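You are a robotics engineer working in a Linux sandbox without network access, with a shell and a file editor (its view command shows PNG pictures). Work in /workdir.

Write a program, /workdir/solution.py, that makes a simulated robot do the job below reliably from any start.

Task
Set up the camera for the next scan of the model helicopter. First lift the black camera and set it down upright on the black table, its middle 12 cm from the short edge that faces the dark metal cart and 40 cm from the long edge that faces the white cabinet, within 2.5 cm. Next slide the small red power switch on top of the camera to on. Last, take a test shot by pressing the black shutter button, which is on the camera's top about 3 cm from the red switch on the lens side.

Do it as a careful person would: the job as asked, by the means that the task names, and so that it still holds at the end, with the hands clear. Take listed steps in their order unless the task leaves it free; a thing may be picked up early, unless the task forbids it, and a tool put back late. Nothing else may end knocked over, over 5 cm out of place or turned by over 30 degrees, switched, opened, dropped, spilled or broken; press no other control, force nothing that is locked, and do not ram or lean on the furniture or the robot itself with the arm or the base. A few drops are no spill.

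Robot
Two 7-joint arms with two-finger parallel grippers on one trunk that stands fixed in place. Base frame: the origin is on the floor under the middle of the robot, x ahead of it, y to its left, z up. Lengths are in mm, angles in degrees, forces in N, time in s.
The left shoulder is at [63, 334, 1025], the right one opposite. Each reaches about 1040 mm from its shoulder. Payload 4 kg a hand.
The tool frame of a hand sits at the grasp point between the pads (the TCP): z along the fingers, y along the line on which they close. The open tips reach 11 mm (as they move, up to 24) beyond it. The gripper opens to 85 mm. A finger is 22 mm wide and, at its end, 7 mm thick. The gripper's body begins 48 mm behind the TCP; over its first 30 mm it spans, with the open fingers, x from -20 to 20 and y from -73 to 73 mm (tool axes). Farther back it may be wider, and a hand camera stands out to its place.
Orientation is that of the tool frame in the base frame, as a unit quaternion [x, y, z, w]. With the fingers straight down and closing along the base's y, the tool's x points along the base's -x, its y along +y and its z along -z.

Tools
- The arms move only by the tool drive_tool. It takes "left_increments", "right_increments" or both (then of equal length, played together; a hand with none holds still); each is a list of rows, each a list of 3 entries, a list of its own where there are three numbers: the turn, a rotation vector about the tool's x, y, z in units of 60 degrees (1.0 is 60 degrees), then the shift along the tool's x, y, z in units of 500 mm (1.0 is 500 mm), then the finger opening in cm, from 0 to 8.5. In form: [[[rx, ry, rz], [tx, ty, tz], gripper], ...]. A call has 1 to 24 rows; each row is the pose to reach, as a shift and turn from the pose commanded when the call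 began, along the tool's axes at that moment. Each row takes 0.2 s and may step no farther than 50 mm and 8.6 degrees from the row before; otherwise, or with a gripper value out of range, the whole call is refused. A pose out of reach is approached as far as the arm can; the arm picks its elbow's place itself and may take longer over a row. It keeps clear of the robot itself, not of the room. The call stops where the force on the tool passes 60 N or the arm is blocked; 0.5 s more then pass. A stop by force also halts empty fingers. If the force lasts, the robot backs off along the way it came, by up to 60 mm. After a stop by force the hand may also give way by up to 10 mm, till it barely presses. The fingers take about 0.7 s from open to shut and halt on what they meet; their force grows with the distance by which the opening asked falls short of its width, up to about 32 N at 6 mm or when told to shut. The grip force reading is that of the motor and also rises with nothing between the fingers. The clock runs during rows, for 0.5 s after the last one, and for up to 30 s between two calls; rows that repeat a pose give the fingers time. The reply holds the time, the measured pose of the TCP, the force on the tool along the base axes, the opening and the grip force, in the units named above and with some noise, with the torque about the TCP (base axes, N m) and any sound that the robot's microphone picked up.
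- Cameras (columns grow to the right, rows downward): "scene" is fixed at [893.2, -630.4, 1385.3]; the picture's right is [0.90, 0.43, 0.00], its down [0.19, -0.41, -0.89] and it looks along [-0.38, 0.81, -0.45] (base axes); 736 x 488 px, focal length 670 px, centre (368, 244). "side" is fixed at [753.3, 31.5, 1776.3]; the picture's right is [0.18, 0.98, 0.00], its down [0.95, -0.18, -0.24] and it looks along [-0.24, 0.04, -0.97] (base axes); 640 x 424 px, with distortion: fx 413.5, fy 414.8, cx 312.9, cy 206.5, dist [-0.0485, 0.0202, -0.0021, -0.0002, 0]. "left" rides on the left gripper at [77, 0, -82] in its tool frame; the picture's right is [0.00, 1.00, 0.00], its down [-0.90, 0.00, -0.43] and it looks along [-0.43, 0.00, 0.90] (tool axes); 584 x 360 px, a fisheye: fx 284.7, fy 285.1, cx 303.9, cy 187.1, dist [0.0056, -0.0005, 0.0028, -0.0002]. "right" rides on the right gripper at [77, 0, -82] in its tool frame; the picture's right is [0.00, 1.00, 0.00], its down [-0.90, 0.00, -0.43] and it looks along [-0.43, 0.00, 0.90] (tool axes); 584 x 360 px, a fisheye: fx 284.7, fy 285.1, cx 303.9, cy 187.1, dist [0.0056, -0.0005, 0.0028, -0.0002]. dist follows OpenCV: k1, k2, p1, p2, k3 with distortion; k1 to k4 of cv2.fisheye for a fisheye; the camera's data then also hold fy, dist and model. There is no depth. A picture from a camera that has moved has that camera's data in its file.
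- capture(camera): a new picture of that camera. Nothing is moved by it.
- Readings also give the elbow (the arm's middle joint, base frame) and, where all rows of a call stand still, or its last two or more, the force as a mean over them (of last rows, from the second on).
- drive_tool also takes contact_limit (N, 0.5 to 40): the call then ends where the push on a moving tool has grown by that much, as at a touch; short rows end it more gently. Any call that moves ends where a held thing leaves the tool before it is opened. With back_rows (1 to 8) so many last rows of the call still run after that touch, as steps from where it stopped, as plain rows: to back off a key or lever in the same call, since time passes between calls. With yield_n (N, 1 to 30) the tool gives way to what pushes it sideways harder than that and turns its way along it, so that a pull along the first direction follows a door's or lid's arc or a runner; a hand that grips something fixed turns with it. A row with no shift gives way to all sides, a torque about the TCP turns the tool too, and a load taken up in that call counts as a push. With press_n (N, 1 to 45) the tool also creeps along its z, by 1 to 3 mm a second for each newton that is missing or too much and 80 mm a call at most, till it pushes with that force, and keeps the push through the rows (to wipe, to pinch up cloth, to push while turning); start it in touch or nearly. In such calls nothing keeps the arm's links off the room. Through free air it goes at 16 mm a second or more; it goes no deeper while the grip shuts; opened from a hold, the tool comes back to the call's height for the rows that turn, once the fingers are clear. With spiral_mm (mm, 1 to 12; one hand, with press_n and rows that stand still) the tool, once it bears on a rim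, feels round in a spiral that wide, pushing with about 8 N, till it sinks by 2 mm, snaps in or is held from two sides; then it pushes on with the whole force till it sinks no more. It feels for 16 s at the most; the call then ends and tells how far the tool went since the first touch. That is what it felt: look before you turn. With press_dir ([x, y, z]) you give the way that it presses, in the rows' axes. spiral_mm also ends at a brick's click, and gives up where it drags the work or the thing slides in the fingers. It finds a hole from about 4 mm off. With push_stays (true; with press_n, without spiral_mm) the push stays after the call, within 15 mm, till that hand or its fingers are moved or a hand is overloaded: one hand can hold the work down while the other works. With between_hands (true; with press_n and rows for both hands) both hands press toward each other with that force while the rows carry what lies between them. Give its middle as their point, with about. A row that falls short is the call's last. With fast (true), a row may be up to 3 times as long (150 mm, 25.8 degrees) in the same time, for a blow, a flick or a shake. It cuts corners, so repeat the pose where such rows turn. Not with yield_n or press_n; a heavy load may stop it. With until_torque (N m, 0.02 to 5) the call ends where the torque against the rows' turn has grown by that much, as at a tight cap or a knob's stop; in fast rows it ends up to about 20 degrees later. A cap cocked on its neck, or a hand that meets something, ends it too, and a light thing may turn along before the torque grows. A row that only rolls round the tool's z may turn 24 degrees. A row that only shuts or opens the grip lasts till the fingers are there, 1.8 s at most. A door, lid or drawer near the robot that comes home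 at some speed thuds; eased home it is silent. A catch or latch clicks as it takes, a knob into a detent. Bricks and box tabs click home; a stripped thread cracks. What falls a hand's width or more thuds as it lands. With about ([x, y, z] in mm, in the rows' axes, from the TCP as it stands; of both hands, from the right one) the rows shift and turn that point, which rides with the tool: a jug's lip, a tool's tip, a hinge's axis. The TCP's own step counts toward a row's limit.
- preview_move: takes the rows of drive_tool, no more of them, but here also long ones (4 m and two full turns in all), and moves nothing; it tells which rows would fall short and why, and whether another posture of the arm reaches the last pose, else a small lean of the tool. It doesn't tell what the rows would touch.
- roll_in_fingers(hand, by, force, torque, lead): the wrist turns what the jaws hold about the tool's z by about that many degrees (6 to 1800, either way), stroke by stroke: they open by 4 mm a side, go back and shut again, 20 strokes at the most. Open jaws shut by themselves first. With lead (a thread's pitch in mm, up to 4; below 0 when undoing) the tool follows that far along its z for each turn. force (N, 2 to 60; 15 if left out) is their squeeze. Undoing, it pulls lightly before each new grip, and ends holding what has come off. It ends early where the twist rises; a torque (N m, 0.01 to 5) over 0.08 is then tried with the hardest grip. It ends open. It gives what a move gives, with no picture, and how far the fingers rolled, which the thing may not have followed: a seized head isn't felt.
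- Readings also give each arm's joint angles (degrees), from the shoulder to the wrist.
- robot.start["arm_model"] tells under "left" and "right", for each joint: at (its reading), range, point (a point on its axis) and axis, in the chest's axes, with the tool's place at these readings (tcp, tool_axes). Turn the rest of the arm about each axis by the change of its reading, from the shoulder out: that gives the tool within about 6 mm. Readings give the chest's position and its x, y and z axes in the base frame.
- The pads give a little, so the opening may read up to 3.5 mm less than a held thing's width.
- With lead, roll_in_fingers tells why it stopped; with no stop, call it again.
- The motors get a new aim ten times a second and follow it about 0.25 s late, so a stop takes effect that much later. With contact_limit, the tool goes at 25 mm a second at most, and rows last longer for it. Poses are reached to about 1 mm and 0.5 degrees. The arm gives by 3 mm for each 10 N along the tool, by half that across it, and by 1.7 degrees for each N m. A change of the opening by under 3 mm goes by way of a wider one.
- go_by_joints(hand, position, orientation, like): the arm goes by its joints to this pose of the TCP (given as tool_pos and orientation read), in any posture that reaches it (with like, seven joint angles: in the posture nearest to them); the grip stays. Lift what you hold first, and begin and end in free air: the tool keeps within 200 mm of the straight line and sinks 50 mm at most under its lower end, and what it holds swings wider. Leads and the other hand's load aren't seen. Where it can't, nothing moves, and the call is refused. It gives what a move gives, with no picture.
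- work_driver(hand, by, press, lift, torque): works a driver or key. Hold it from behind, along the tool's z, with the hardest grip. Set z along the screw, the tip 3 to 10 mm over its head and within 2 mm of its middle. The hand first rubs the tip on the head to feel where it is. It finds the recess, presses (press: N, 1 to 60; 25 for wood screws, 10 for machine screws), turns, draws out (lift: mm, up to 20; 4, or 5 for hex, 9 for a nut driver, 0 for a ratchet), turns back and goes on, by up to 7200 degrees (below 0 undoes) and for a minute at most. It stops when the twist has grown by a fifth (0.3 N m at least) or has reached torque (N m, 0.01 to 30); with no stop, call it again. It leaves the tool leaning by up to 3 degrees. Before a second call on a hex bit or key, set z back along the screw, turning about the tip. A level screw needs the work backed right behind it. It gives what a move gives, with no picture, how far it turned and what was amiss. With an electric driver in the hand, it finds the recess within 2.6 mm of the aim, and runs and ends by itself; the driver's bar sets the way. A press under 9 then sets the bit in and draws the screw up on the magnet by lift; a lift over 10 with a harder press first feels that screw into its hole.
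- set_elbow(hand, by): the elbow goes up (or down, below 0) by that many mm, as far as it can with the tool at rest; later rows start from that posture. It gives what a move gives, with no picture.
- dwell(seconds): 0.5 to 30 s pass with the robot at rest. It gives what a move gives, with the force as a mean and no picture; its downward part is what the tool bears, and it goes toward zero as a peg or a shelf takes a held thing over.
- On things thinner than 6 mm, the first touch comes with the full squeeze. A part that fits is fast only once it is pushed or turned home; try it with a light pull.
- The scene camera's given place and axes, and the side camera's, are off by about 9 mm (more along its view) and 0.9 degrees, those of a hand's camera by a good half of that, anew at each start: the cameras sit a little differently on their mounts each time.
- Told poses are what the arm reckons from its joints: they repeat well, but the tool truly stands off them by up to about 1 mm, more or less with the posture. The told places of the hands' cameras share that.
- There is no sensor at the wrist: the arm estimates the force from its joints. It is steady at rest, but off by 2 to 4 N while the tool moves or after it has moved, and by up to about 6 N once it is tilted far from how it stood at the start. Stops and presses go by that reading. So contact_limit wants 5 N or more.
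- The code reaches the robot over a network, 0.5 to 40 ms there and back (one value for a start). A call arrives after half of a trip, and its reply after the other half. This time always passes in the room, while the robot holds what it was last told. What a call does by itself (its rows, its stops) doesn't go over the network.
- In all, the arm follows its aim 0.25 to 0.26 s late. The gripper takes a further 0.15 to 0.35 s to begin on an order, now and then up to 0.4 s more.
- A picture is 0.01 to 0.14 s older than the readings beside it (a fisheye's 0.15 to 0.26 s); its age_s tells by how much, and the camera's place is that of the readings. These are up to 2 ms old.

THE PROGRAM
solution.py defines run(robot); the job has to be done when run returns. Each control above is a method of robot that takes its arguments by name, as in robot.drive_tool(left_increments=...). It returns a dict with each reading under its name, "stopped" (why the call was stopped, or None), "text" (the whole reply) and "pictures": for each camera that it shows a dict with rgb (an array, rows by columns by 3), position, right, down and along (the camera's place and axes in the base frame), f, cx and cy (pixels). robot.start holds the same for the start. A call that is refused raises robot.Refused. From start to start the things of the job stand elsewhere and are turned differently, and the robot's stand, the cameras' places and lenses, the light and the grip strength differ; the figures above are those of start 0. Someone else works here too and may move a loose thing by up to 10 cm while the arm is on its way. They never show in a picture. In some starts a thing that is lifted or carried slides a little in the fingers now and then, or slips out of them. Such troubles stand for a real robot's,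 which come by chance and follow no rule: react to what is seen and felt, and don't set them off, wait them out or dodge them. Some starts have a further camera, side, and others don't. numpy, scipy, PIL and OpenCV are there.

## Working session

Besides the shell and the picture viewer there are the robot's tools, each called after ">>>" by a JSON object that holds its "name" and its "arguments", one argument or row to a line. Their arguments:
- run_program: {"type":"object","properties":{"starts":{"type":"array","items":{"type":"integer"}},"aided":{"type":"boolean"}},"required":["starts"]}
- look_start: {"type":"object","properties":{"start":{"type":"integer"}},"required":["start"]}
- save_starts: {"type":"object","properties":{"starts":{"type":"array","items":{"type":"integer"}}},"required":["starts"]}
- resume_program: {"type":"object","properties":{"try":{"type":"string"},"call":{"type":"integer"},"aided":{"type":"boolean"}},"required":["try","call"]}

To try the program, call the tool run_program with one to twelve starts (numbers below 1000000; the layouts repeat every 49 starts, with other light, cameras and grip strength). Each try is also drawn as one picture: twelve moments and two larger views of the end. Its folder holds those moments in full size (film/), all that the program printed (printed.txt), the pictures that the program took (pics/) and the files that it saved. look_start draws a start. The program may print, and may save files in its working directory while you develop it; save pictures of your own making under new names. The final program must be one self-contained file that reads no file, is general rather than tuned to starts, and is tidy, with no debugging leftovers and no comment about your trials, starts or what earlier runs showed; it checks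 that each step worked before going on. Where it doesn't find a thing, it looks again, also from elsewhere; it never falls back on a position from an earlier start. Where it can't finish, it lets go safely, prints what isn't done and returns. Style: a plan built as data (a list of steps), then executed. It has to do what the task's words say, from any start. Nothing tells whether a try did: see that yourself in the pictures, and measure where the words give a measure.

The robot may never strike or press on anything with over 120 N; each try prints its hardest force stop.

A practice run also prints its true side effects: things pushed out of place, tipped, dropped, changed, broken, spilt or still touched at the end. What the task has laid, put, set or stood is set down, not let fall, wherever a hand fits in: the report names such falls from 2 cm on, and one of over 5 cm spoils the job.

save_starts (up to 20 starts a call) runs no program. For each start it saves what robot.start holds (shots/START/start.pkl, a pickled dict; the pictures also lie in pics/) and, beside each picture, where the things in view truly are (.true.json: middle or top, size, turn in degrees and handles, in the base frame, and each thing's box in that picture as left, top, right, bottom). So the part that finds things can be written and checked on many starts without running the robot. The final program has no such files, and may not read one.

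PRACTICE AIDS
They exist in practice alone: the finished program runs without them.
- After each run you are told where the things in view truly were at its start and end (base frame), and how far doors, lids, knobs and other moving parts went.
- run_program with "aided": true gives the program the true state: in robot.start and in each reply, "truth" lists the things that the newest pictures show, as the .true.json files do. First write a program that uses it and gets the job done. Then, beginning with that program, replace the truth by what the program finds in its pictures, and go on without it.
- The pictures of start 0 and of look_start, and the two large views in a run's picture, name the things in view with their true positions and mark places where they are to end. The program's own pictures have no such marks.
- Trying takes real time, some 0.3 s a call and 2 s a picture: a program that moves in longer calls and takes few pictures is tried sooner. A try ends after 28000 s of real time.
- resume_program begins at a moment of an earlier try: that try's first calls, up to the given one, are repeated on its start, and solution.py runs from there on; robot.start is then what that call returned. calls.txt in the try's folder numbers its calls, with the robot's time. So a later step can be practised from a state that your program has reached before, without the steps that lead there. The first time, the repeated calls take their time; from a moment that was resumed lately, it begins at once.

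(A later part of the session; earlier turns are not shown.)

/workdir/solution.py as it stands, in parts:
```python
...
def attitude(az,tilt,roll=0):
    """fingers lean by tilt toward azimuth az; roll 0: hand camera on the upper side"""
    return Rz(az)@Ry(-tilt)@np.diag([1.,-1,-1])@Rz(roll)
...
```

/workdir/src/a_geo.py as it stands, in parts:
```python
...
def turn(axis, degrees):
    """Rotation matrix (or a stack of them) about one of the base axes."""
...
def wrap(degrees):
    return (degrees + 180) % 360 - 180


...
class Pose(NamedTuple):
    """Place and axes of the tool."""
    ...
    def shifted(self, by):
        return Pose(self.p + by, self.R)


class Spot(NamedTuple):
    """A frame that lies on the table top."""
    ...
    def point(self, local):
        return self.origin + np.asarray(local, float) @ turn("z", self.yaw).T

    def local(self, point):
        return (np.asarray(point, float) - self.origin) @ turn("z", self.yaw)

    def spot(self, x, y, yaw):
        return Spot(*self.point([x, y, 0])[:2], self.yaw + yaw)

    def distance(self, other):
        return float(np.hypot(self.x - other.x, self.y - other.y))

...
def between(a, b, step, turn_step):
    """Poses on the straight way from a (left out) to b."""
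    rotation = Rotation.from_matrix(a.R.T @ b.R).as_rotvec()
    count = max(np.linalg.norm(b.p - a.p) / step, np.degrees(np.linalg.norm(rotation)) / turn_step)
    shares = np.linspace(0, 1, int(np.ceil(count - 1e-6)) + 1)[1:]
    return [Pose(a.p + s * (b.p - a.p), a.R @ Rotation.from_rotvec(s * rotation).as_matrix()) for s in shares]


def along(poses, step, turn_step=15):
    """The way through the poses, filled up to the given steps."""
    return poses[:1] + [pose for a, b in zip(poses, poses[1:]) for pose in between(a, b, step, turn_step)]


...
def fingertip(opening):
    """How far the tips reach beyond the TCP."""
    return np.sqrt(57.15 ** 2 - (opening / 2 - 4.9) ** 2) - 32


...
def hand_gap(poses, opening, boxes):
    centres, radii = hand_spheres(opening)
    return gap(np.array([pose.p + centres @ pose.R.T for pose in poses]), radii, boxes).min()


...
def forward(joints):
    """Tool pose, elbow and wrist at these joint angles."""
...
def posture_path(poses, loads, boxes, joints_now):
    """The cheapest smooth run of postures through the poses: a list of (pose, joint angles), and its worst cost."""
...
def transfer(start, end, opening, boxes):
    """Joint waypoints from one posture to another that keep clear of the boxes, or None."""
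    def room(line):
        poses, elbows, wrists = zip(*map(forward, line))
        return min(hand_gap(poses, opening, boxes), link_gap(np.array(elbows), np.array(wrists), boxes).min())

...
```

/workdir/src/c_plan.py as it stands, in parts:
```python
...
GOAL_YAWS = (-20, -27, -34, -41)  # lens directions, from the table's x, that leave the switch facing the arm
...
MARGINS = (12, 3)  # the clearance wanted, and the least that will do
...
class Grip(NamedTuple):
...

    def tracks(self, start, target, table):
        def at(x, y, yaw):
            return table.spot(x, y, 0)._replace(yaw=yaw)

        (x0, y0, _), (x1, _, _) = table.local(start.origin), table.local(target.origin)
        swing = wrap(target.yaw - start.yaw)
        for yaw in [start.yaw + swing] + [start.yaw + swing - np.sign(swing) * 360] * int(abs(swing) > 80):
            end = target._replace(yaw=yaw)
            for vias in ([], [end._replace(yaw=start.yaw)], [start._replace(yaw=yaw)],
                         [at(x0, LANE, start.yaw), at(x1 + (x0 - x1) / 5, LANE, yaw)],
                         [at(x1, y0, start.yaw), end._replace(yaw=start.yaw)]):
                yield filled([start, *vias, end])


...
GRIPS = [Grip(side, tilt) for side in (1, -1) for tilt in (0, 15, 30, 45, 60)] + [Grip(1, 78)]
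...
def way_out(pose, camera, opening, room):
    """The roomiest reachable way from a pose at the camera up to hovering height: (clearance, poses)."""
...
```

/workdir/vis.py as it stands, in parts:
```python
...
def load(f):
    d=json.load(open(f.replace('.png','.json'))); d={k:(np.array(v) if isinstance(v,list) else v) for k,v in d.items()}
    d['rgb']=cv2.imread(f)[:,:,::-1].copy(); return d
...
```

```bash
cd /workdir && python3 - <<'EOF'
import pickle
d=pickle.load(open('shots/0/start.pkl','rb')); print(d.keys()); print({k:(v if k!='rgb' else v.shape) for k,v in d['pictures']['right'].items()})
EOF
cat > src/d_arm.py <<'EOF'
# ---------------------------------------------------------------- driving an arm

class Arm:
    """One arm of the robot and its latest readings."""

    def __init__(self, robot, hand):
        self.robot, self.hand = robot, hand
        self.reply = robot.start
        self.opening = 85.0

    def read(self, name):
        return np.asarray(self.reply[f"{self.hand}_{name}"], float)

    @property
    def pose(self):
        return Pose(self.read("tool_pos"), Rotation.from_quat(self.read("orientation")).as_matrix())

    @property
    def joints(self):
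        return self.read("joint angles")

    @property
    def width(self):
        return float(self.read("gripper_width"))

    @property
    def clicked(self):
        return any("heard" in line and "click" in line for line in self.reply["text"].splitlines())

    def glide(self, *poses, step=40, **options):
        """Straight through the poses, in rows of the given length. Tells whether it went all the way."""
        way = along([self.pose, *poses], step, 8)[1:] or [self.pose]
        for first in range(0, len(way), 24):
            here = self.pose
            rows = [[(Rotation.from_matrix(here.R.T @ pose.R).as_rotvec(degrees=True) / 60).tolist(),
                     (here.R.T @ (pose.p - here.p) / 500).tolist(), self.opening / 10]
                    for pose in way[first:first + 24]]
            self.reply = self.robot.drive_tool(**{f"{self.hand}_increments": rows}, **options)
            if self.reply["stopped"]:
                return False
        return True

    def set_fingers(self, opening):
        if opening != self.opening:
            self.opening = opening
            self.glide()

    def reach(self, pose, joints):
        """By the joints to a nearby pose, in the posture given. Tells whether it got there."""
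        try:
            self.reply = self.robot.go_by_joints(
                hand=self.hand, position=pose.p.tolist(), like=joints.tolist(),
                orientation=Rotation.from_matrix(pose.R).as_quat().tolist())
        except self.robot.Refused:
            return False
        return not self.reply["stopped"]

    def travel(self, pose, joints, boxes):
        """Through free air to a pose anywhere, clear of the boxes. Tells whether it got there."""
        way = transfer(self.joints, joints, self.opening, boxes)
        if way is None:
            return False
        return all(self.reach(forward(via)[0], via) for via in way[:-1]) and self.reach(pose, joints)
EOF
cat > src/f_job.py <<'EOF'
# ---------------------------------------------------------------- the job

# Places of the TCP in the table's frame, each with the azimuth and tilt of the fingers.
TABLE_VIEWS = [((150, 70, 290), -135, 0), ((120, 70, 270), -45, 10), ((90, 50, 270), 45, 0)]
BLADE_VIEWS = [((220, -80, 270), 70, 70), ((330, -70, 270), 55, 68), ((130, -60, 265), 55, 72)]
CAMERA_VIEWS = [((130, 70, 270), 20, 20), ((260, 80, 270), 35, 35), ((380, 80, 270), 45, 50),
                ((100, 150, 290), -30, 10), ((220, 30, 330), 70, 30)]


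class Job:
    """What is known of the room, and the steps that act on it."""

    def __init__(self, robot):
        self.robot = robot
        self.arm = Arm(robot, "right")
        self.eye = Eye(robot)
        self.room = None
        self.camera = None
        self.switch = 0.0
        self.lifted = False
        self.way_back = []

    # -- looking

    def free_air_boxes(self):
        unseen = self.room.table.boxes([(0, 600, -50, 330, 0, 190)])
        return np.r_[self.room.all_boxes, self.camera.boxes(CAMERA_PARTS) if self.camera else unseen]

    def go_to_view(self, place, azimuth, tilt):
        pose = Pose(self.room.table.point(place), attitude(self.room.table.yaw + azimuth, tilt))
        boxes = self.free_air_boxes()
        legs, _ = posture_path([pose], [0], boxes, self.arm.joints)
        return legs is not None and self.arm.travel(*legs[0], boxes)

    def sight_camera(self):
        """Looks for the camera from where the hand is. Tells whether it is seen."""
        found = self.eye.find_camera(self.eye.picture(self.arm), self.room.table)
        if found:
            self.camera, self.switch = found
        return found is not None

    def search_camera(self):
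        if self.sight_camera():
            return True
        self.camera = None
        self.arm.set_fingers(85)
        return any(self.go_to_view(*view) and self.sight_camera() for view in CAMERA_VIEWS)

    # -- getting to the camera and away from it

    def approach(self, way_in, opening):
        """Follows a way in up to its last stop before the camera, as long as the camera stays where it was."""
        planned = self.camera
        self.arm.set_fingers(opening)
        if not self.arm.travel(*way_in[0], self.free_air_boxes()):
            return False
        for index, leg in enumerate(way_in[:-1]):
            self.way_back = way_in[:index][::-1]
            if index and not self.arm.reach(*leg):
                return False
            seen = self.sight_camera()
            if self.camera.distance(planned) > 8 or abs(wrap(self.camera.yaw - planned.yaw)) > 7:
                print("The camera is not where it was seen before.")
                return False
        self.way_back = way_in[-2::-1]
        return seen

    def withdraw(self, look=None):
        """Leaves the camera by the way laid out for that, with a look at it from the first stop."""
        legs, self.way_back = self.way_back, []
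        seen = False
        for index, (pose, joints) in enumerate(legs):
            if index == 0 or not self.arm.reach(pose, joints):
                self.arm.glide(pose, step=15)
            if look is not None and not seen:
                self.arm.set_fingers(look)
                seen = self.sight_camera()
        return seen

    # -- handling the camera

    def holding(self):
        return self.arm.opening == 0 and abs(self.arm.width - HUMP_WIDTH) < 4

    def set_down(self, grip):
        """Lowers the held camera until the table bears it, and lets go."""
        floor = grip.pose(self.camera).p[2]
        for _ in range(3):
            pose = self.arm.pose
            self.arm.glide(pose.shifted((floor - 5 - pose.p[2]) * UP), step=2.5, contact_limit=9)
            if self.arm.pose.p[2] < floor + 4 or pose.p[2] - self.arm.pose.p[2] < 3:
                break
        self.arm.set_fingers(grip.opening)

    def carry(self, move):
        """Picks the camera up and takes it along the move; on a mishap it is let go where it is."""
        grip, arm = move.grip, self.arm
        if not arm.glide(grip.pose(self.camera), step=10, contact_limit=8):
            print("The fingers met something on their way in.")
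            return
        arm.set_fingers(0)
        if not self.holding():
            print("The fingers did not close on the viewfinder hump.")
            arm.set_fingers(grip.opening)
            return
        lift = move.carry[0][0].p[2] - move.way_in[-1][0].p[2]
        arrived = arm.glide(grip.pose(self.camera, lift), step=6) and self.holding() and all(
            arm.reach(*leg) and self.holding() for leg in move.carry[1:])
        if self.holding():
            self.set_down(grip)
            self.lifted = True
        else:
            print("The camera slipped out of the fingers.")
            arm.set_fingers(grip.opening)
        self.camera = grip.camera(arm.pose)
        if arrived:
            self.way_back = move.way_out[1:]
        else:
            poses = way_out(arm.pose, self.camera, grip.opening, self.room)[1] or [arm.pose, arm.pose.shifted(120 * UP)]
            self.way_back = [(pose, arm.joints) for pose in poses[1:]]

    def nudge(self, move):
        self.arm.glide(move.grip.pose(self.camera), step=10, contact_limit=8)
        if not self.arm.reply["stopped"]:
            self.arm.glide(*(pose for pose, _ in move.carry[1:-1]), step=6, contact_limit=15)
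            self.arm.glide(self.arm.pose.shifted(move.carry[-1][0].p - move.carry[-2][0].p), step=6)
            self.way_back = move.way_out[1:]
        self.camera = move.target

    # -- the steps; each tells whether its aim is seen or heard to be met

    def park_left_arm(self):
        left, swing = Arm(self.robot, "left"), turn("z", 45)
        shoulder = SHOULDER * [1, -1, 1]
        parked = Pose(shoulder + swing @ (left.pose.p - shoulder), swing @ left.pose.R)
        left.glide(parked)
        self.arm.reply = left.reply
        return np.linalg.norm(left.pose.p - parked.p) < 30

    def at_goal(self, tolerance):
        return self.camera.distance(self.room.goal(0)) < tolerance

    def place_camera(self):
        if not self.search_camera():
            return False
        for _ in range(10):
            facing = abs(wrap(self.camera.yaw - self.room.table.yaw - np.mean(GOAL_YAWS))) < 25
            if self.lifted and facing and self.at_goal(9):
                return True
            move = plan_next_move(self.camera, self.room, self.arm.joints)
            if move is None:
                return False
            if self.approach(move.way_in, max(move.grip.opening, 60)):
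                if isinstance(move.grip, Nudge):
                    self.arm.set_fingers(0)
                    self.nudge(move)
                else:
                    self.carry(move)
            if not self.withdraw(look=max(move.grip.opening, 60)) and not self.search_camera():
                return False
        return False

    def reach_control(self, stroke):
        """Brings the shut fingers before a control of the camera. Returns the poses of the stroke, or None."""
        options = []
        for skew, tilt in product((0, 12, 24), (68, 58)):
            poses = stroke(self.camera, skew, tilt)
            clear, retreat = way_out(poses[0], self.camera, LOOK_OPENING, self.room)
            clear = min(clear, hand_gap(poses, 0, self.room.obstacles))
            if clear >= MARGINS[-1]:
                way = retreat[::-1] + poses[1:]
                legs, worst = posture_path(way, [0] * len(way), self.room.all_boxes, self.arm.joints)
                if legs:
                    options.append((min(clear, 25) - 3 * worst - skew / 6 + tilt / 5, skew, tilt, legs[:len(retreat)]))
        if not options:
            return None
        _, skew, tilt, way_in = max(options, key=lambda option: option[0])
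        if not self.approach(way_in, LOOK_OPENING):
            return None
        self.arm.set_fingers(0)
        poses = stroke(self.camera, skew, tilt)
        return poses if self.arm.glide(poses[0], step=8, contact_limit=7) else None

    def switch_on(self):
        stroke = self.reach_control(switch_stroke)
        clicked = False
        if stroke:
            for pose in between(*stroke, 2, 8)[3:]:
                went = self.arm.glide(pose, step=2, contact_limit=8)
                clicked = self.arm.clicked
                if clicked or not went:
                    break
            self.arm.glide(stroke[0], step=8)
        seen = self.withdraw(look=LOOK_OPENING) or self.search_camera()
        return seen and self.switch > SWITCH_TRAVEL * 0.6

    def press_shutter(self):
        stroke = self.reach_control(button_stroke)
        clicked = False
        if stroke:
            self.arm.glide(stroke[1], step=1, contact_limit=6)
            clicked = self.arm.clicked
            self.arm.glide(stroke[0], step=8)
        self.withdraw(look=LOOK_OPENING) or self.search_camera()
        return clicked

    def check_result(self):
        self.arm.set_fingers(85)
        seen = self.go_to_view(*CAMERA_VIEWS[2]) and self.search_camera()
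        return seen and self.at_goal(18) and self.switch > SWITCH_TRAVEL * 0.6

    def let_go(self):
        self.withdraw()


LOOK_OPENING = 60.0


def finger_stroke(camera, skew, tilt, across, places):
    """Poses that bring a point of the shut fingertips' lowest edge to places in the camera's frame."""
    axes = attitude(camera.yaw + 90 + skew, tilt)
    return [Pose(camera.point(place) - axes @ [-11, across, fingertip(0)], axes) for place in places]


def switch_stroke(camera, skew, tilt):
    x, y, _ = SWITCH_OFF
    return finger_stroke(camera, skew, tilt, 8, [(x - 18, y - 1, DECK + 3.5), (x + 6, y - 1, DECK + 3.5)])


def button_stroke(camera, skew, tilt):
    return finger_stroke(camera, skew, tilt, 0, [BUTTON + [0, -1.5, 9], BUTTON + [0, -1.5, -6]])


class Step(NamedTuple):
    aim: str
    act: str
    tries: int


PLAN = [
    Step("move the left arm out of the way", "park_left_arm", 1),
    Step("measure the table", "survey_table", 2),
    Step("find the helicopter's rotor blade", "survey_helicopter", 2),
    Step("lift the camera and set it down at its place", "place_camera", 2),
    Step("slide the power switch to on", "switch_on", 4),
    Step("press the shutter button", "press_shutter", 4),
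    Step("clear the hand and check the result", "check_result", 2),
]


def run(robot):
    job = Job(robot)
    for index, step in enumerate(PLAN):
        if not any(getattr(job, step.act)() for _ in range(step.tries)):
            job.let_go()
            print("Not done: " + "; ".join(rest.aim for rest in PLAN[index:]) + ".")
            return
        print(f"Done: {step.aim}.")
EOF
python3 - <<'EOF'
s=open('/workdir/src/c_plan.py').read()
s=s.replace('''    def tracks(self, start, target, table):
        def at(''','''    def camera(self, pose):
        """Where the camera is when it is gripped at this pose."""
        yaw = np.degrees(np.arctan2(self.side * pose.R[1, 1], self.side * pose.R[0, 1]))
        return Spot(*(pose.p - self.pose(Spot(0, 0, yaw)).p)[:2], yaw)

    def tracks(self, start, target, table):
        def at(''')
open('/workdir/src/c_plan.py','w').write(s)
EOF
cat > src/z_aided.py <<'EOF'
import json
np.set_printoptions(precision=1, suppress=True, linewidth=200)
def _things(r): return {t['name']:t for t in r['truth']}
def _campose(T):
    A=[];B=[]
    for n,uv in (('camera',(0,0)),('mode dial',(-41.2,53.9)),('shutter button',(-17.1,-21.2)),('battery lid latch',(-20.6,-75.2)),('lens flap',(75.3,14.2)),('zoom ring',(25.2,14.2))):
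        if n in T: A.append(uv);B.append(T[n]['centre'][:2])
    if len(A)<3: return None
    A=np.array(A,float);B=np.array(B,float); a=A-A.mean(0);b=B-B.mean(0)
    yaw=np.degrees(np.arctan2((a[:,0]*b[:,1]-a[:,1]*b[:,0]).sum(),(a*b).sum()))
    return Spot(*(B.mean(0)-turn('z',yaw)[:2,:2]@A.mean(0)),yaw)
class Room:
    def __init__(s,table): s.table=table; s.blade=table.spot(298,157,63); s.obstacles=s.boxes(False); s.all_boxes=s.boxes()
    def stands_on_table(s,spot): return s.table.local(spot.origin)[:2].min()>45
    def goal(s,yaw): return s.table.spot(432,116,yaw)
    def boxes(s,table=True):
        b=[s.blade.boxes(BLADE_PARTS),s.table.boxes([(150,670,278,640,0,48),(120,780,330,640,0,280)])]
        if table: b+=[s.table.boxes([(0,835,0,1970,-40,0),(-500,1000,-1500,-540,-750,320)]),Spot(0,0,0).boxes([(-200,60,-120,700,-750,1200)])]
        return np.vstack(b)
class Eye:
    def __init__(s,robot): s.robot=robot; s.log=[]
    def picture(s,arm):
        r=s.robot.capture(camera='right'); T=_things(r); c=_campose(T)
        s.log.append(dict(camera=c and list(map(float,c)),switch=T.get('camera power switch',{}).get('now'),tool=r['right_tool_pos'],quat=r['right_orientation'],width=r['right_gripper_width'],pos=list(map(float,r['pictures']['right']['position']))))
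        json.dump(s.log,open('looks.json','w')); return T
    def find_camera(s,T,table):
        c=_campose(T)
        if c is None or 'camera power switch' not in T: return None
        return c,T['camera power switch']['now']
def _st(s):
    top=_things(s.robot.start)['black table']['top']; s.room=Room(Spot(top[0]-417.5,top[1]-985,0))
    for v in TABLE_VIEWS: print('view',s.go_to_view(*v)); s.sight_camera()
    return True
def _sh(s):
    for v in BLADE_VIEWS: print('view',s.go_to_view(*v)); s.sight_camera()
    s.go_to_view(*CAMERA_VIEWS[0])
    return True
Job.survey_table=_st; Job.survey_helicopter=_sh
EOF
cat > src/y_log.py <<'EOF'
np.set_printoptions(precision=1, suppress=True, linewidth=200)
_logf=open('log.txt','w')
def LOG(*a): print(*a,file=_logf,flush=True)
def _wrap(name):
    f=getattr(Arm,name)
    def g(s,*a,**k):
        r=f(s,*a,**k); P=s.pose; tgt=[x for x in a if isinstance(x,Pose)]
        ex=[l for l in s.reply['text'].split('\n') if not l.startswith(('left_','right_','chest','time')) and 'joints allow' not in l]
        LOG('t%.1f'%s.reply['time'],name,r,P.p,'err',(P.p-tgt[-1].p) if tgt else '','F',s.read('wrist_force'),'w',s.width,'q',s.joints.round(),('dq %.0f'%np.abs(s.joints-a[1]).max()) if name=='reach' else '',ex or '')
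        return r
    setattr(Arm,name,g)
_wrap('glide'); _wrap('reach')
_pn=plan_next_move
def plan_next_move(c,room,q):
    m=_pn(c,room,q); msg=('MOVE from',room.table.local(c.origin)[:2],round(c.yaw),m and (tuple(m.grip),room.table.local(m.target.origin)[:2],round(m.target.yaw),len(m.carry),round(m.carry[0][0].p[2]-m.way_in[-1][0].p[2])))
    print(*msg); LOG(*msg); return m
_sc=Job.sight_camera
def _sc2(s):
    r=_sc(s); LOG('sight',r,s.camera and np.array(s.camera),s.switch); return r
Job.sight_camera=_sc2
EOF
cat > mk.sh <<'EOF'
#!/bin/bash
cd /workdir; for f in "$@"; do cat src/$f.py; echo; echo; done > solution.py; python3 -c "import ast;ast.parse(open('solution.py').read())"
EOF
chmod +x mk.sh; ./mk.sh head a_geo b_things c_plan d_arm f_job z_aided y_log; python3 - <<'EOF'
exec(open('/workdir/solution.py').read().replace("open('log.txt','w')","open('/dev/null','w')"))
for g in GRIPS: print(g, np.array(g.camera(g.pose(Spot(500,20,33),10))))
EOF
```

```text
dict_keys(['stopped', 'text', 'time', 'left_tool_pos', 'left_orientation', 'left_wrist_force', 'left_torque', 'left_gripper_width', 'left_grasp_force', 'left_joint angles', 'left_elbow', 'right_tool_pos', 'right_orientation', 'right_wrist_force', 'right_torque', 'right_gripper_width', 'right_grasp_force', 'right_joint angles', 'right_elbow', 'chest position', 'chest axes', 'pictures', 'arm_model'])
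{'position': array([ 348.5, -177.7, 1180. ]), 'right': array([0.0012, 1.    , 0.0011]), 'down': array([ 0.9017, -0.0016,  0.4325]), 'along': array([ 4.325e-01,  4.000e-04, -9.017e-01]), 'f': 284.7, 'cx': 303.9, 'cy': 187.1, 'fy': 285.1, 'dist': array([ 0.0056, -0.0005,  0.0028, -0.0002]), 'model': 'fisheye', 'age_s': 0.228, 'rgb': (360, 584, 3)}
Grip(side=1, tilt=0) [500.  20.  33.]
Grip(side=1, tilt=15) [500.  20.  33.]
Grip(side=1, tilt=30) [500.  20.  33.]
Grip(side=1, tilt=45) [500.  20.  33.]
Grip(side=1, tilt=60) [500.  20.  33.]
Grip(side=-1, tilt=0) [500.  20.  33.]
Grip(side=-1, tilt=15) [500.  20.  33.]
Grip(side=-1, tilt=30) [500.  20.  33.]
Grip(side=-1, tilt=45) [500.  20.  33.]
Grip(side=-1, tilt=60) [500.  20.  33.]
Grip(side=1, tilt=78) [500.  20.  33.]
```

```bash
cd /workdir && sed -i "s/        r=s.robot.capture(camera='right'); T=/        s.robot.dwell(seconds=0.5); r=s.robot.capture(camera='right'); T=/" src/z_aided.py && ./mk.sh head a_geo b_things c_plan d_arm f_job z_aided y_log
```

```text
(no output)
```

>>> {"name": "run_program", "arguments": {
  "starts": [1,16],
  "aided": true
}}

```text
start 1: the program crashed; ended at 17 s after 8 calls; force stops 0; side effects: none; picture: runs/013_start1/film.png
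truly, at the start (base frame, mm): camera middle [702.0, 90.0, 804.0], turned 11.0 degrees; black table top [868.0, 935.0, 750.0], turned -90.0 degrees; camera power switch middle [670.0, 138.0, 843.0], slid to 0.0 (shut 0.0, open 10.0); shutter button middle [678.0, 103.0, 839.0], slid to -0.0 (shut 0.0, open 2.0); lens flap middle [730.0, 19.0, 900.0], turned to 170.0 degrees (shut 0.0, open 170.0); battery lid latch middle [624.0, 96.0, 806.0], slid to 0.0 (shut 0.0, open 14.0); battery lid middle [646.0, 107.0, 827.0], turned to -0.0 degrees (shut 0.0, open 110.0)
truly, at the end (base frame, mm): camera middle [702.0, 90.0, 804.0], turned 11.0 degrees; black table top [868.0, 935.0, 750.0], turned -90.0 degrees; camera power switch middle [670.0, 138.0, 843.0], slid to 0.0 (shut 0.0, open 10.0); shutter button middle [678.0, 103.0, 839.0], slid to -0.0 (shut 0.0, open 2.0); lens flap middle [730.0, 19.0, 900.0], turned to 170.0 degrees (shut 0.0, open 170.0); battery lid middle [646.0, 107.0, 827.0], turned to -0.0 degrees (shut 0.0, open 110.0); battery lid latch middle [624.0, 96.0, 806.0], slid to 0.0 (shut 0.0, open 14.0); zoom ring middle [721.0, 68.0, 800.0], turned to 0.0 degrees (shut 0.0, open 70.0); mode dial middle [748.0, 140.0, 844.0], turned to 0.0 degrees (shut 0.0, open 120.0)
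truly, parts that move: camera power switch slides from 0 (shut) to 10 (open) mm: 0 at the start, 0 to 0 on the way, 0 at the end; shutter button slides from 0 (shut) to 2 (open) mm: -0 at the start, -0 to -0 on the way, -0 at the end; lens flap turns from 0 (shut) to 170 (open) degrees: 170 at the start, 170 to 170 on the way, 170 at the end; battery lid latch slides from 0 (shut) to 14 (open) mm: 0 at the start, 0 to 0 on the way, 0 at the end; battery lid turns from 0 (shut) to 110 (open) degrees: -0 at the start, -0 to -0 on the way, -0 at the end; mode dial turns from 0 (shut) to 120 (open) degrees: 0 at the start, 0 to 0 on the way, 0 at the end; zoom ring turns from 0 (shut) to 70 (open) degrees: 0 at the start, 0 to 0 on the way, 0 at the end
Done: move the left arm out of the way.
view True
Traceback (most recent call last):
  File "solution.py", line 755, in run
    if not any(getattr(job, step.act)() for _ in range(step.tries)):
           ~~~^^^^^^^^^^^^^^^^^^^^^^^^^^^^^^^^^^^^^^^^^^^^^^^^^^^^^
  File "solution.py", line 755, in <genexpr>
    if not any(getattr(job, step.act)() for _ in range(step.tries)):
               ~~~~~~~~~~~~~~~~~~~~~~^^
  File "solution.py", line 793, in _st
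    for v in TABLE_VIEWS: print('view',s.go_to_view(*v)); s.sight_camera()
                                                          ~~~~~~~~~~~~~~^^
  File "solution.py", line 820, in _sc2
    r=_sc(s); LOG('sight',r,s.camera and np.array(s.camera),s.switch); return r
  File "solution.py", line 538, in sight_camera
    found = self.eye.find_camera(self.eye.picture(self.arm), self.room.table)
                                 ~~~~~~~~~~~~~~~~^^^^^^^^^^
  File "solution.py", line 785, in picture
    s.log.append(dict(camera=c and list(map(float,c)),switch=T.get('camera power switch',{}).get('now'),tool=r['right_tool_pos'],quat=r['right_orientation'],width=r['right_gripper_width'],pos=list(map(float,r['pictures']['right']['position']))))
                                                                                                             ~^^^^^^^^^^^^^^^^^^
KeyError: 'right_tool_pos'

start 16: the program crashed; ended at 8 s after 5 calls; force stops 0; side effects: none; picture: runs/013_start16/film.png
truly, at the start (base frame, mm): camera middle [540.0, -43.0, 804.0], turned -173.0 degrees; black table top [818.0, 885.0, 750.0], turned -90.0 degrees; camera power switch middle [569.0, -93.0, 843.0], slid to 0.0 (shut 0.0, open 10.0); shutter button middle [563.0, -57.0, 839.0], slid to -0.0 (shut 0.0, open 2.0); lens flap middle [516.0, 30.0, 900.0], turned to 170.0 degrees (shut 0.0, open 170.0); mode dial middle [491.0, -91.0, 844.0], turned to 0.0 degrees (shut 0.0, open 120.0); battery lid middle [595.0, -64.0, 827.0], turned to -0.0 degrees (shut 0.0, open 110.0); zoom ring middle [523.0, -20.0, 800.0], turned to 0.0 degrees (shut 0.0, open 70.0); battery lid latch middle [617.0, -54.0, 806.0], slid to 0.0 (shut 0.0, open 14.0)
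truly, at the end (base frame, mm): camera middle [540.0, -43.0, 804.0], turned -173.0 degrees; black table top [818.0, 885.0, 750.0], turned -90.0 degrees; camera power switch middle [569.0, -93.0, 843.0], slid to 0.0 (shut 0.0, open 10.0); shutter button middle [563.0, -57.0, 839.0], slid to -0.0 (shut 0.0, open 2.0); lens flap middle [516.0, 30.0, 900.0], turned to 170.0 degrees (shut 0.0, open 170.0); mode dial middle [491.0, -91.0, 844.0], turned to 0.0 degrees (shut 0.0, open 120.0); battery lid middle [595.0, -64.0, 827.0], turned to -0.0 degrees (shut 0.0, open 110.0); zoom ring middle [523.0, -20.0, 800.0], turned to 0.0 degrees (shut 0.0, open 70.0); battery lid latch middle [617.0, -54.0, 806.0], slid to 0.0 (shut 0.0, open 14.0); large rock middle [637.0, 458.0, 800.0], turned -110.0 degrees; tape strip middle [530.0, 474.0, 750.0], turned -90.0 degrees
truly, parts that move: camera power switch slides from 0 (shut) to 10 (open) mm: 0 at the start, 0 to 0 on the way, 0 at the end; shutter button slides from 0 (shut) to 2 (open) mm: -0 at the start, -0 to -0 on the way, -0 at the end; lens flap turns from 0 (shut) to 170 (open) degrees: 170 at the start, 170 to 170 on the way, 170 at the end; mode dial turns from 0 (shut) to 120 (open) degrees: 0 at the start, 0 to 0 on the way, 0 at the end; battery lid turns from 0 (shut) to 110 (open) degrees: -0 at the start, -0 to -0 on the way, -0 at the end; zoom ring turns from 0 (shut) to 70 (open) degrees: 0 at the start, 0 to 0 on the way, 0 at the end; battery lid latch slides from 0 (shut) to 14 (open) mm: 0 at the start, 0 to 0 on the way, 0 at the end
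Done: move the left arm out of the way.
view True
Traceback (most recent call last):
  File "solution.py", line 755, in run
    if not any(getattr(job, step.act)() for _ in range(step.tries)):
           ~~~^^^^^^^^^^^^^^^^^^^^^^^^^^^^^^^^^^^^^^^^^^^^^^^^^^^^^
  File "solution.py", line 755, in <genexpr>
    if not any(getattr(job, step.act)() for _ in range(step.tries)):
               ~~~~~~~~~~~~~~~~~~~~~~^^
  File "solution.py", line 793, in _st
    for v in TABLE_VIEWS: print('view',s.go_to_view(*v)); s.sight_camera()
                                                          ~~~~~~~~~~~~~~^^
  File "solution.py", line 820, in _sc2
    r=_sc(s); LOG('sight',r,s.camera and np.array(s.camera),s.switch); return r
  File "solution.py", line 538, in sight_camera
    found = self.eye.find_camera(self.eye.picture(self.arm), self.room.table)
                                 ~~~~~~~~~~~~~~~~^^^^^^^^^^
  File "solution.py", line 785, in picture
    s.log.append(dict(camera=c and list(map(float,c)),switch=T.get('camera power switch',{}).get('now'),tool=r['right_tool_pos'],quat=r['right_orientation'],width=r['right_gripper_width'],pos=list(map(float,r['pictures']['right']['position']))))
                                                                                                             ~^^^^^^^^^^^^^^^^^^
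KeyError: 'right_tool_pos'
```

```bash
cd /workdir && sed -i "s/tool=r\['right_tool_pos'\],quat=r\['right_orientation'\],width=r\['right_gripper_width'\]/tool=list(arm.read('tool_pos')),quat=list(arm.read('orientation')),width=arm.width/; s/s.robot.dwell(seconds=0.5); r=/arm.reply=s.robot.dwell(seconds=0.5); r=/" src/z_aided.py && ./mk.sh head a_geo b_things c_plan d_arm f_job z_aided y_log; cat runs/013_start1/log.txt
```

```text
t2.1 glide True [ 370.2  412.3 1176.4] err [-0.3  1.3 -0.5] F [ 0.3  0.5 -0.9] w 85.1 q [ -6.   1.  10.  82.  -0.  98. 150.]  
t4.8 reach True [ 562.7  130.8 1258.2] err [-0.   0.3 -0.7] F [-2.2 -0.4 -0.7] w 85.1 q [ 10.  27. -31.  61. -23.  53. 116.] dq 1 
t7.5 reach True [ 724.5  152.7 1447.8] err [-0.2 -0.2 -0.4] F [-1.6 -1.5 -2.2] w 85.1 q [ 16.  33. -26.  51. -62.  15.  92.] dq 3 
t10.2 reach True [ 862.3   16.5 1412.7] err [ 0.4 -0.4 -0. ] F [-2.2 -2.  -2.5] w 85.1 q [ 20.  41. -26.  41. -93. -25.  62.] dq 1 
t12.9 reach True [ 823.9  -38.2 1184.1] err [0.2 0.1 0.2] F [-0.9  0.1 -2. ] w 85.1 q [  24.   48.  -27.   32. -124.  -65.   34.] dq 3 
t15.6 reach True [ 600.8   20.3 1040.4] err [0.3 0.3 0.4] F [ 0.7  0.  -0.4] w 85.1 q [  28.   56.  -29.   22. -156. -105.    6.] dq 7 
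```

>>> {"name": "run_program", "arguments": {
  "starts": [1,16],
  "aided": true
}}

```text
start 1: the program ran to its end; ended at 167 s after 119 calls; force stops 0; side effects: none; picture: runs/014_start1/film.png
truly, at the start (base frame, mm): camera middle [702.0, 90.0, 804.0], turned 11.0 degrees; black table top [868.0, 935.0, 750.0], turned -90.0 degrees; camera power switch middle [670.0, 138.0, 843.0], slid to 0.0 (shut 0.0, open 10.0); shutter button middle [678.0, 103.0, 839.0], slid to -0.0 (shut 0.0, open 2.0); lens flap middle [730.0, 19.0, 900.0], turned to 170.0 degrees (shut 0.0, open 170.0); battery lid latch middle [624.0, 96.0, 806.0], slid to 0.0 (shut 0.0, open 14.0); battery lid middle [646.0, 107.0, 827.0], turned to -0.0 degrees (shut 0.0, open 110.0)
truly, at the end (base frame, mm): camera middle [884.0, 66.0, 804.0], turned 49.0 degrees; black table top [868.0, 935.0, 750.0], turned -90.0 degrees; camera power switch middle [836.0, 77.0, 843.0], slid to 10.0 (shut 0.0, open 10.0); shutter button middle [857.0, 61.0, 839.0], slid to -0.0 (shut 0.0, open 2.0); lens flap middle [950.0, 27.0, 899.0], turned to 169.9 degrees (shut 0.0, open 170.0); battery lid middle [829.0, 44.0, 827.0], turned to -0.0 degrees (shut 0.0, open 110.0); mode dial middle [888.0, 134.0, 844.0], turned to 0.0 degrees (shut 0.0, open 120.0); battery lid latch middle [819.0, 22.0, 806.0], slid to 0.0 (shut 0.0, open 14.0); zoom ring middle [912.0, 60.0, 800.0], turned to 0.0 degrees (shut 0.0, open 70.0); upper rotor middle [895.0, 385.0, 944.0], turned to 0.0 degrees (shut 0.0, open 360.0); lower rotor middle [891.0, 387.0, 913.0], turned to -0.0 degrees (shut 0.0, open 360.0); model helicopter middle [885.0, 390.0, 886.0], turned -78.0 degrees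; rotor switch middle [910.0, 400.0, 885.0], slid to 0.0 (shut 0.0, open 12.0)
truly, parts that move: camera power switch slides from 0 (shut) to 10 (open) mm: 0 at the start, 0 to 10 on the way, 10 at the end; shutter button slides from 0 (shut) to 2 (open) mm: -0 at the start, -0 to 1.5 on the way, -0 at the end; lens flap turns from 0 (shut) to 170 (open) degrees: 170 at the start, 169.9 to 170 on the way, 169.9 at the end; battery lid latch slides from 0 (shut) to 14 (open) mm: 0 at the start, 0 to 0 on the way, 0 at the end; battery lid turns from 0 (shut) to 110 (open) degrees: -0 at the start, -0 to -0 on the way, -0 at the end; mode dial turns from 0 (shut) to 120 (open) degrees: 0 at the start, 0 to 0 on the way, 0 at the end; zoom ring turns from 0 (shut) to 70 (open) degrees: 0 at the start, 0 to 0 on the way, 0 at the end; upper rotor turns from 0 (shut) to 360 (open) degrees: 0 at the start, 0 to 0 on the way, 0 at the end
Done: move the left arm out of the way.
view True
view True
view True
Done: measure the table.
view True
view True
view True
Done: find the helicopter's rotor blade.
MOVE from [251.6 140. ] -79 ((1, 78), array([432., 116.]), -41, 10, 18)
Done: lift the camera and set it down at its place.
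Done: slide the power switch to on.
Done: press the shutter button.
Done: clear the hand and check the result.

start 16: the program ran to its end; ended at 223 s after 166 calls; force stops 0; side effects: none; picture: runs/014_start16/film.png
truly, at the start (base frame, mm): camera middle [540.0, -43.0, 804.0], turned -173.0 degrees; black table top [818.0, 885.0, 750.0], turned -90.0 degrees; camera power switch middle [569.0, -93.0, 843.0], slid to 0.0 (shut 0.0, open 10.0); shutter button middle [563.0, -57.0, 839.0], slid to -0.0 (shut 0.0, open 2.0); lens flap middle [516.0, 30.0, 900.0], turned to 170.0 degrees (shut 0.0, open 170.0); mode dial middle [491.0, -91.0, 844.0], turned to 0.0 degrees (shut 0.0, open 120.0); battery lid middle [595.0, -64.0, 827.0], turned to -0.0 degrees (shut 0.0, open 110.0); zoom ring middle [523.0, -20.0, 800.0], turned to 0.0 degrees (shut 0.0, open 70.0); battery lid latch middle [617.0, -54.0, 806.0], slid to 0.0 (shut 0.0, open 14.0)
truly, at the end (base frame, mm): camera middle [832.0, 16.0, 804.0], turned 64.0 degrees; black table top [818.0, 885.0, 750.0], turned -90.0 degrees; camera power switch middle [784.0, 15.0, 843.0], slid to 10.0 (shut 0.0, open 10.0); shutter button middle [807.0, 5.0, 839.0], slid to -0.0 (shut 0.0, open 2.0); lens flap middle [910.0, -7.0, 899.0], turned to 163.8 degrees (shut 0.0, open 170.0); battery lid middle [784.0, -19.0, 827.0], turned to -0.0 degrees (shut 0.0, open 110.0); mode dial middle [819.0, 82.0, 844.0], turned to 0.0 degrees (shut 0.0, open 120.0); battery lid latch middle [780.0, -43.0, 806.0], slid to 0.0 (shut 0.0, open 14.0); zoom ring middle [861.0, 17.0, 800.0], turned to 0.0 degrees (shut 0.0, open 70.0); upper rotor middle [845.0, 335.0, 944.0], turned to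 0.0 degrees (shut 0.0, open 360.0); lower rotor middle [841.0, 337.0, 913.0], turned to -0.0 degrees (shut 0.0, open 360.0); model helicopter middle [835.0, 340.0, 886.0], turned -78.0 degrees; rotor switch middle [860.0, 350.0, 885.0], slid to 0.0 (shut 0.0, open 12.0); large rock middle [637.0, 458.0, 800.0], turned -110.0 degrees; tape strip middle [530.0, 474.0, 750.0], turned -90.0 degrees
truly, parts that move: camera power switch slides from 0 (shut) to 10 (open) mm: 0 at the start, 0 to 10 on the way, 10 at the end; shutter button slides from 0 (shut) to 2 (open) mm: -0 at the start, -0 to 1.5 on the way, -0 at the end; lens flap turns from 0 (shut) to 170 (open) degrees: 170 at the start, 163.8 to 170 on the way, 163.8 at the end; mode dial turns from 0 (shut) to 120 (open) degrees: 0 at the start, 0 to 0 on the way, 0 at the end; battery lid turns from 0 (shut) to 110 (open) degrees: -0 at the start, -0 to 0.5 on the way, -0 at the end; zoom ring turns from 0 (shut) to 70 (open) degrees: 0 at the start, 0 to 0 on the way, 0 at the end; battery lid latch slides from 0 (shut) to 14 (open) mm: 0 at the start, 0 to 0 on the way, 0 at the end; upper rotor turns from 0 (shut) to 360 (open) degrees: 0 at the start, 0 to 0 on the way, 0 at the end
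Done: move the left arm out of the way.
view True
view True
view True
Done: measure the table.
view True
view True
view True
Done: find the helicopter's rotor blade.
MOVE from [139.3  57. ] 97 ((1, 0), array([150.,  72.]), -35, 11, 35)
MOVE from [149.5  72.5] -35 ((1, 60), array([432., 116.]), -20, 11, 18)
The camera slipped out of the fingers.
MOVE from [198.9  82.2] -31 ((1, 78), array([432., 116.]), -27, 10, 18)
Done: lift the camera and set it down at its place.
Done: slide the power switch to on.
Done: press the shutter button.
Done: clear the hand and check the result.
```

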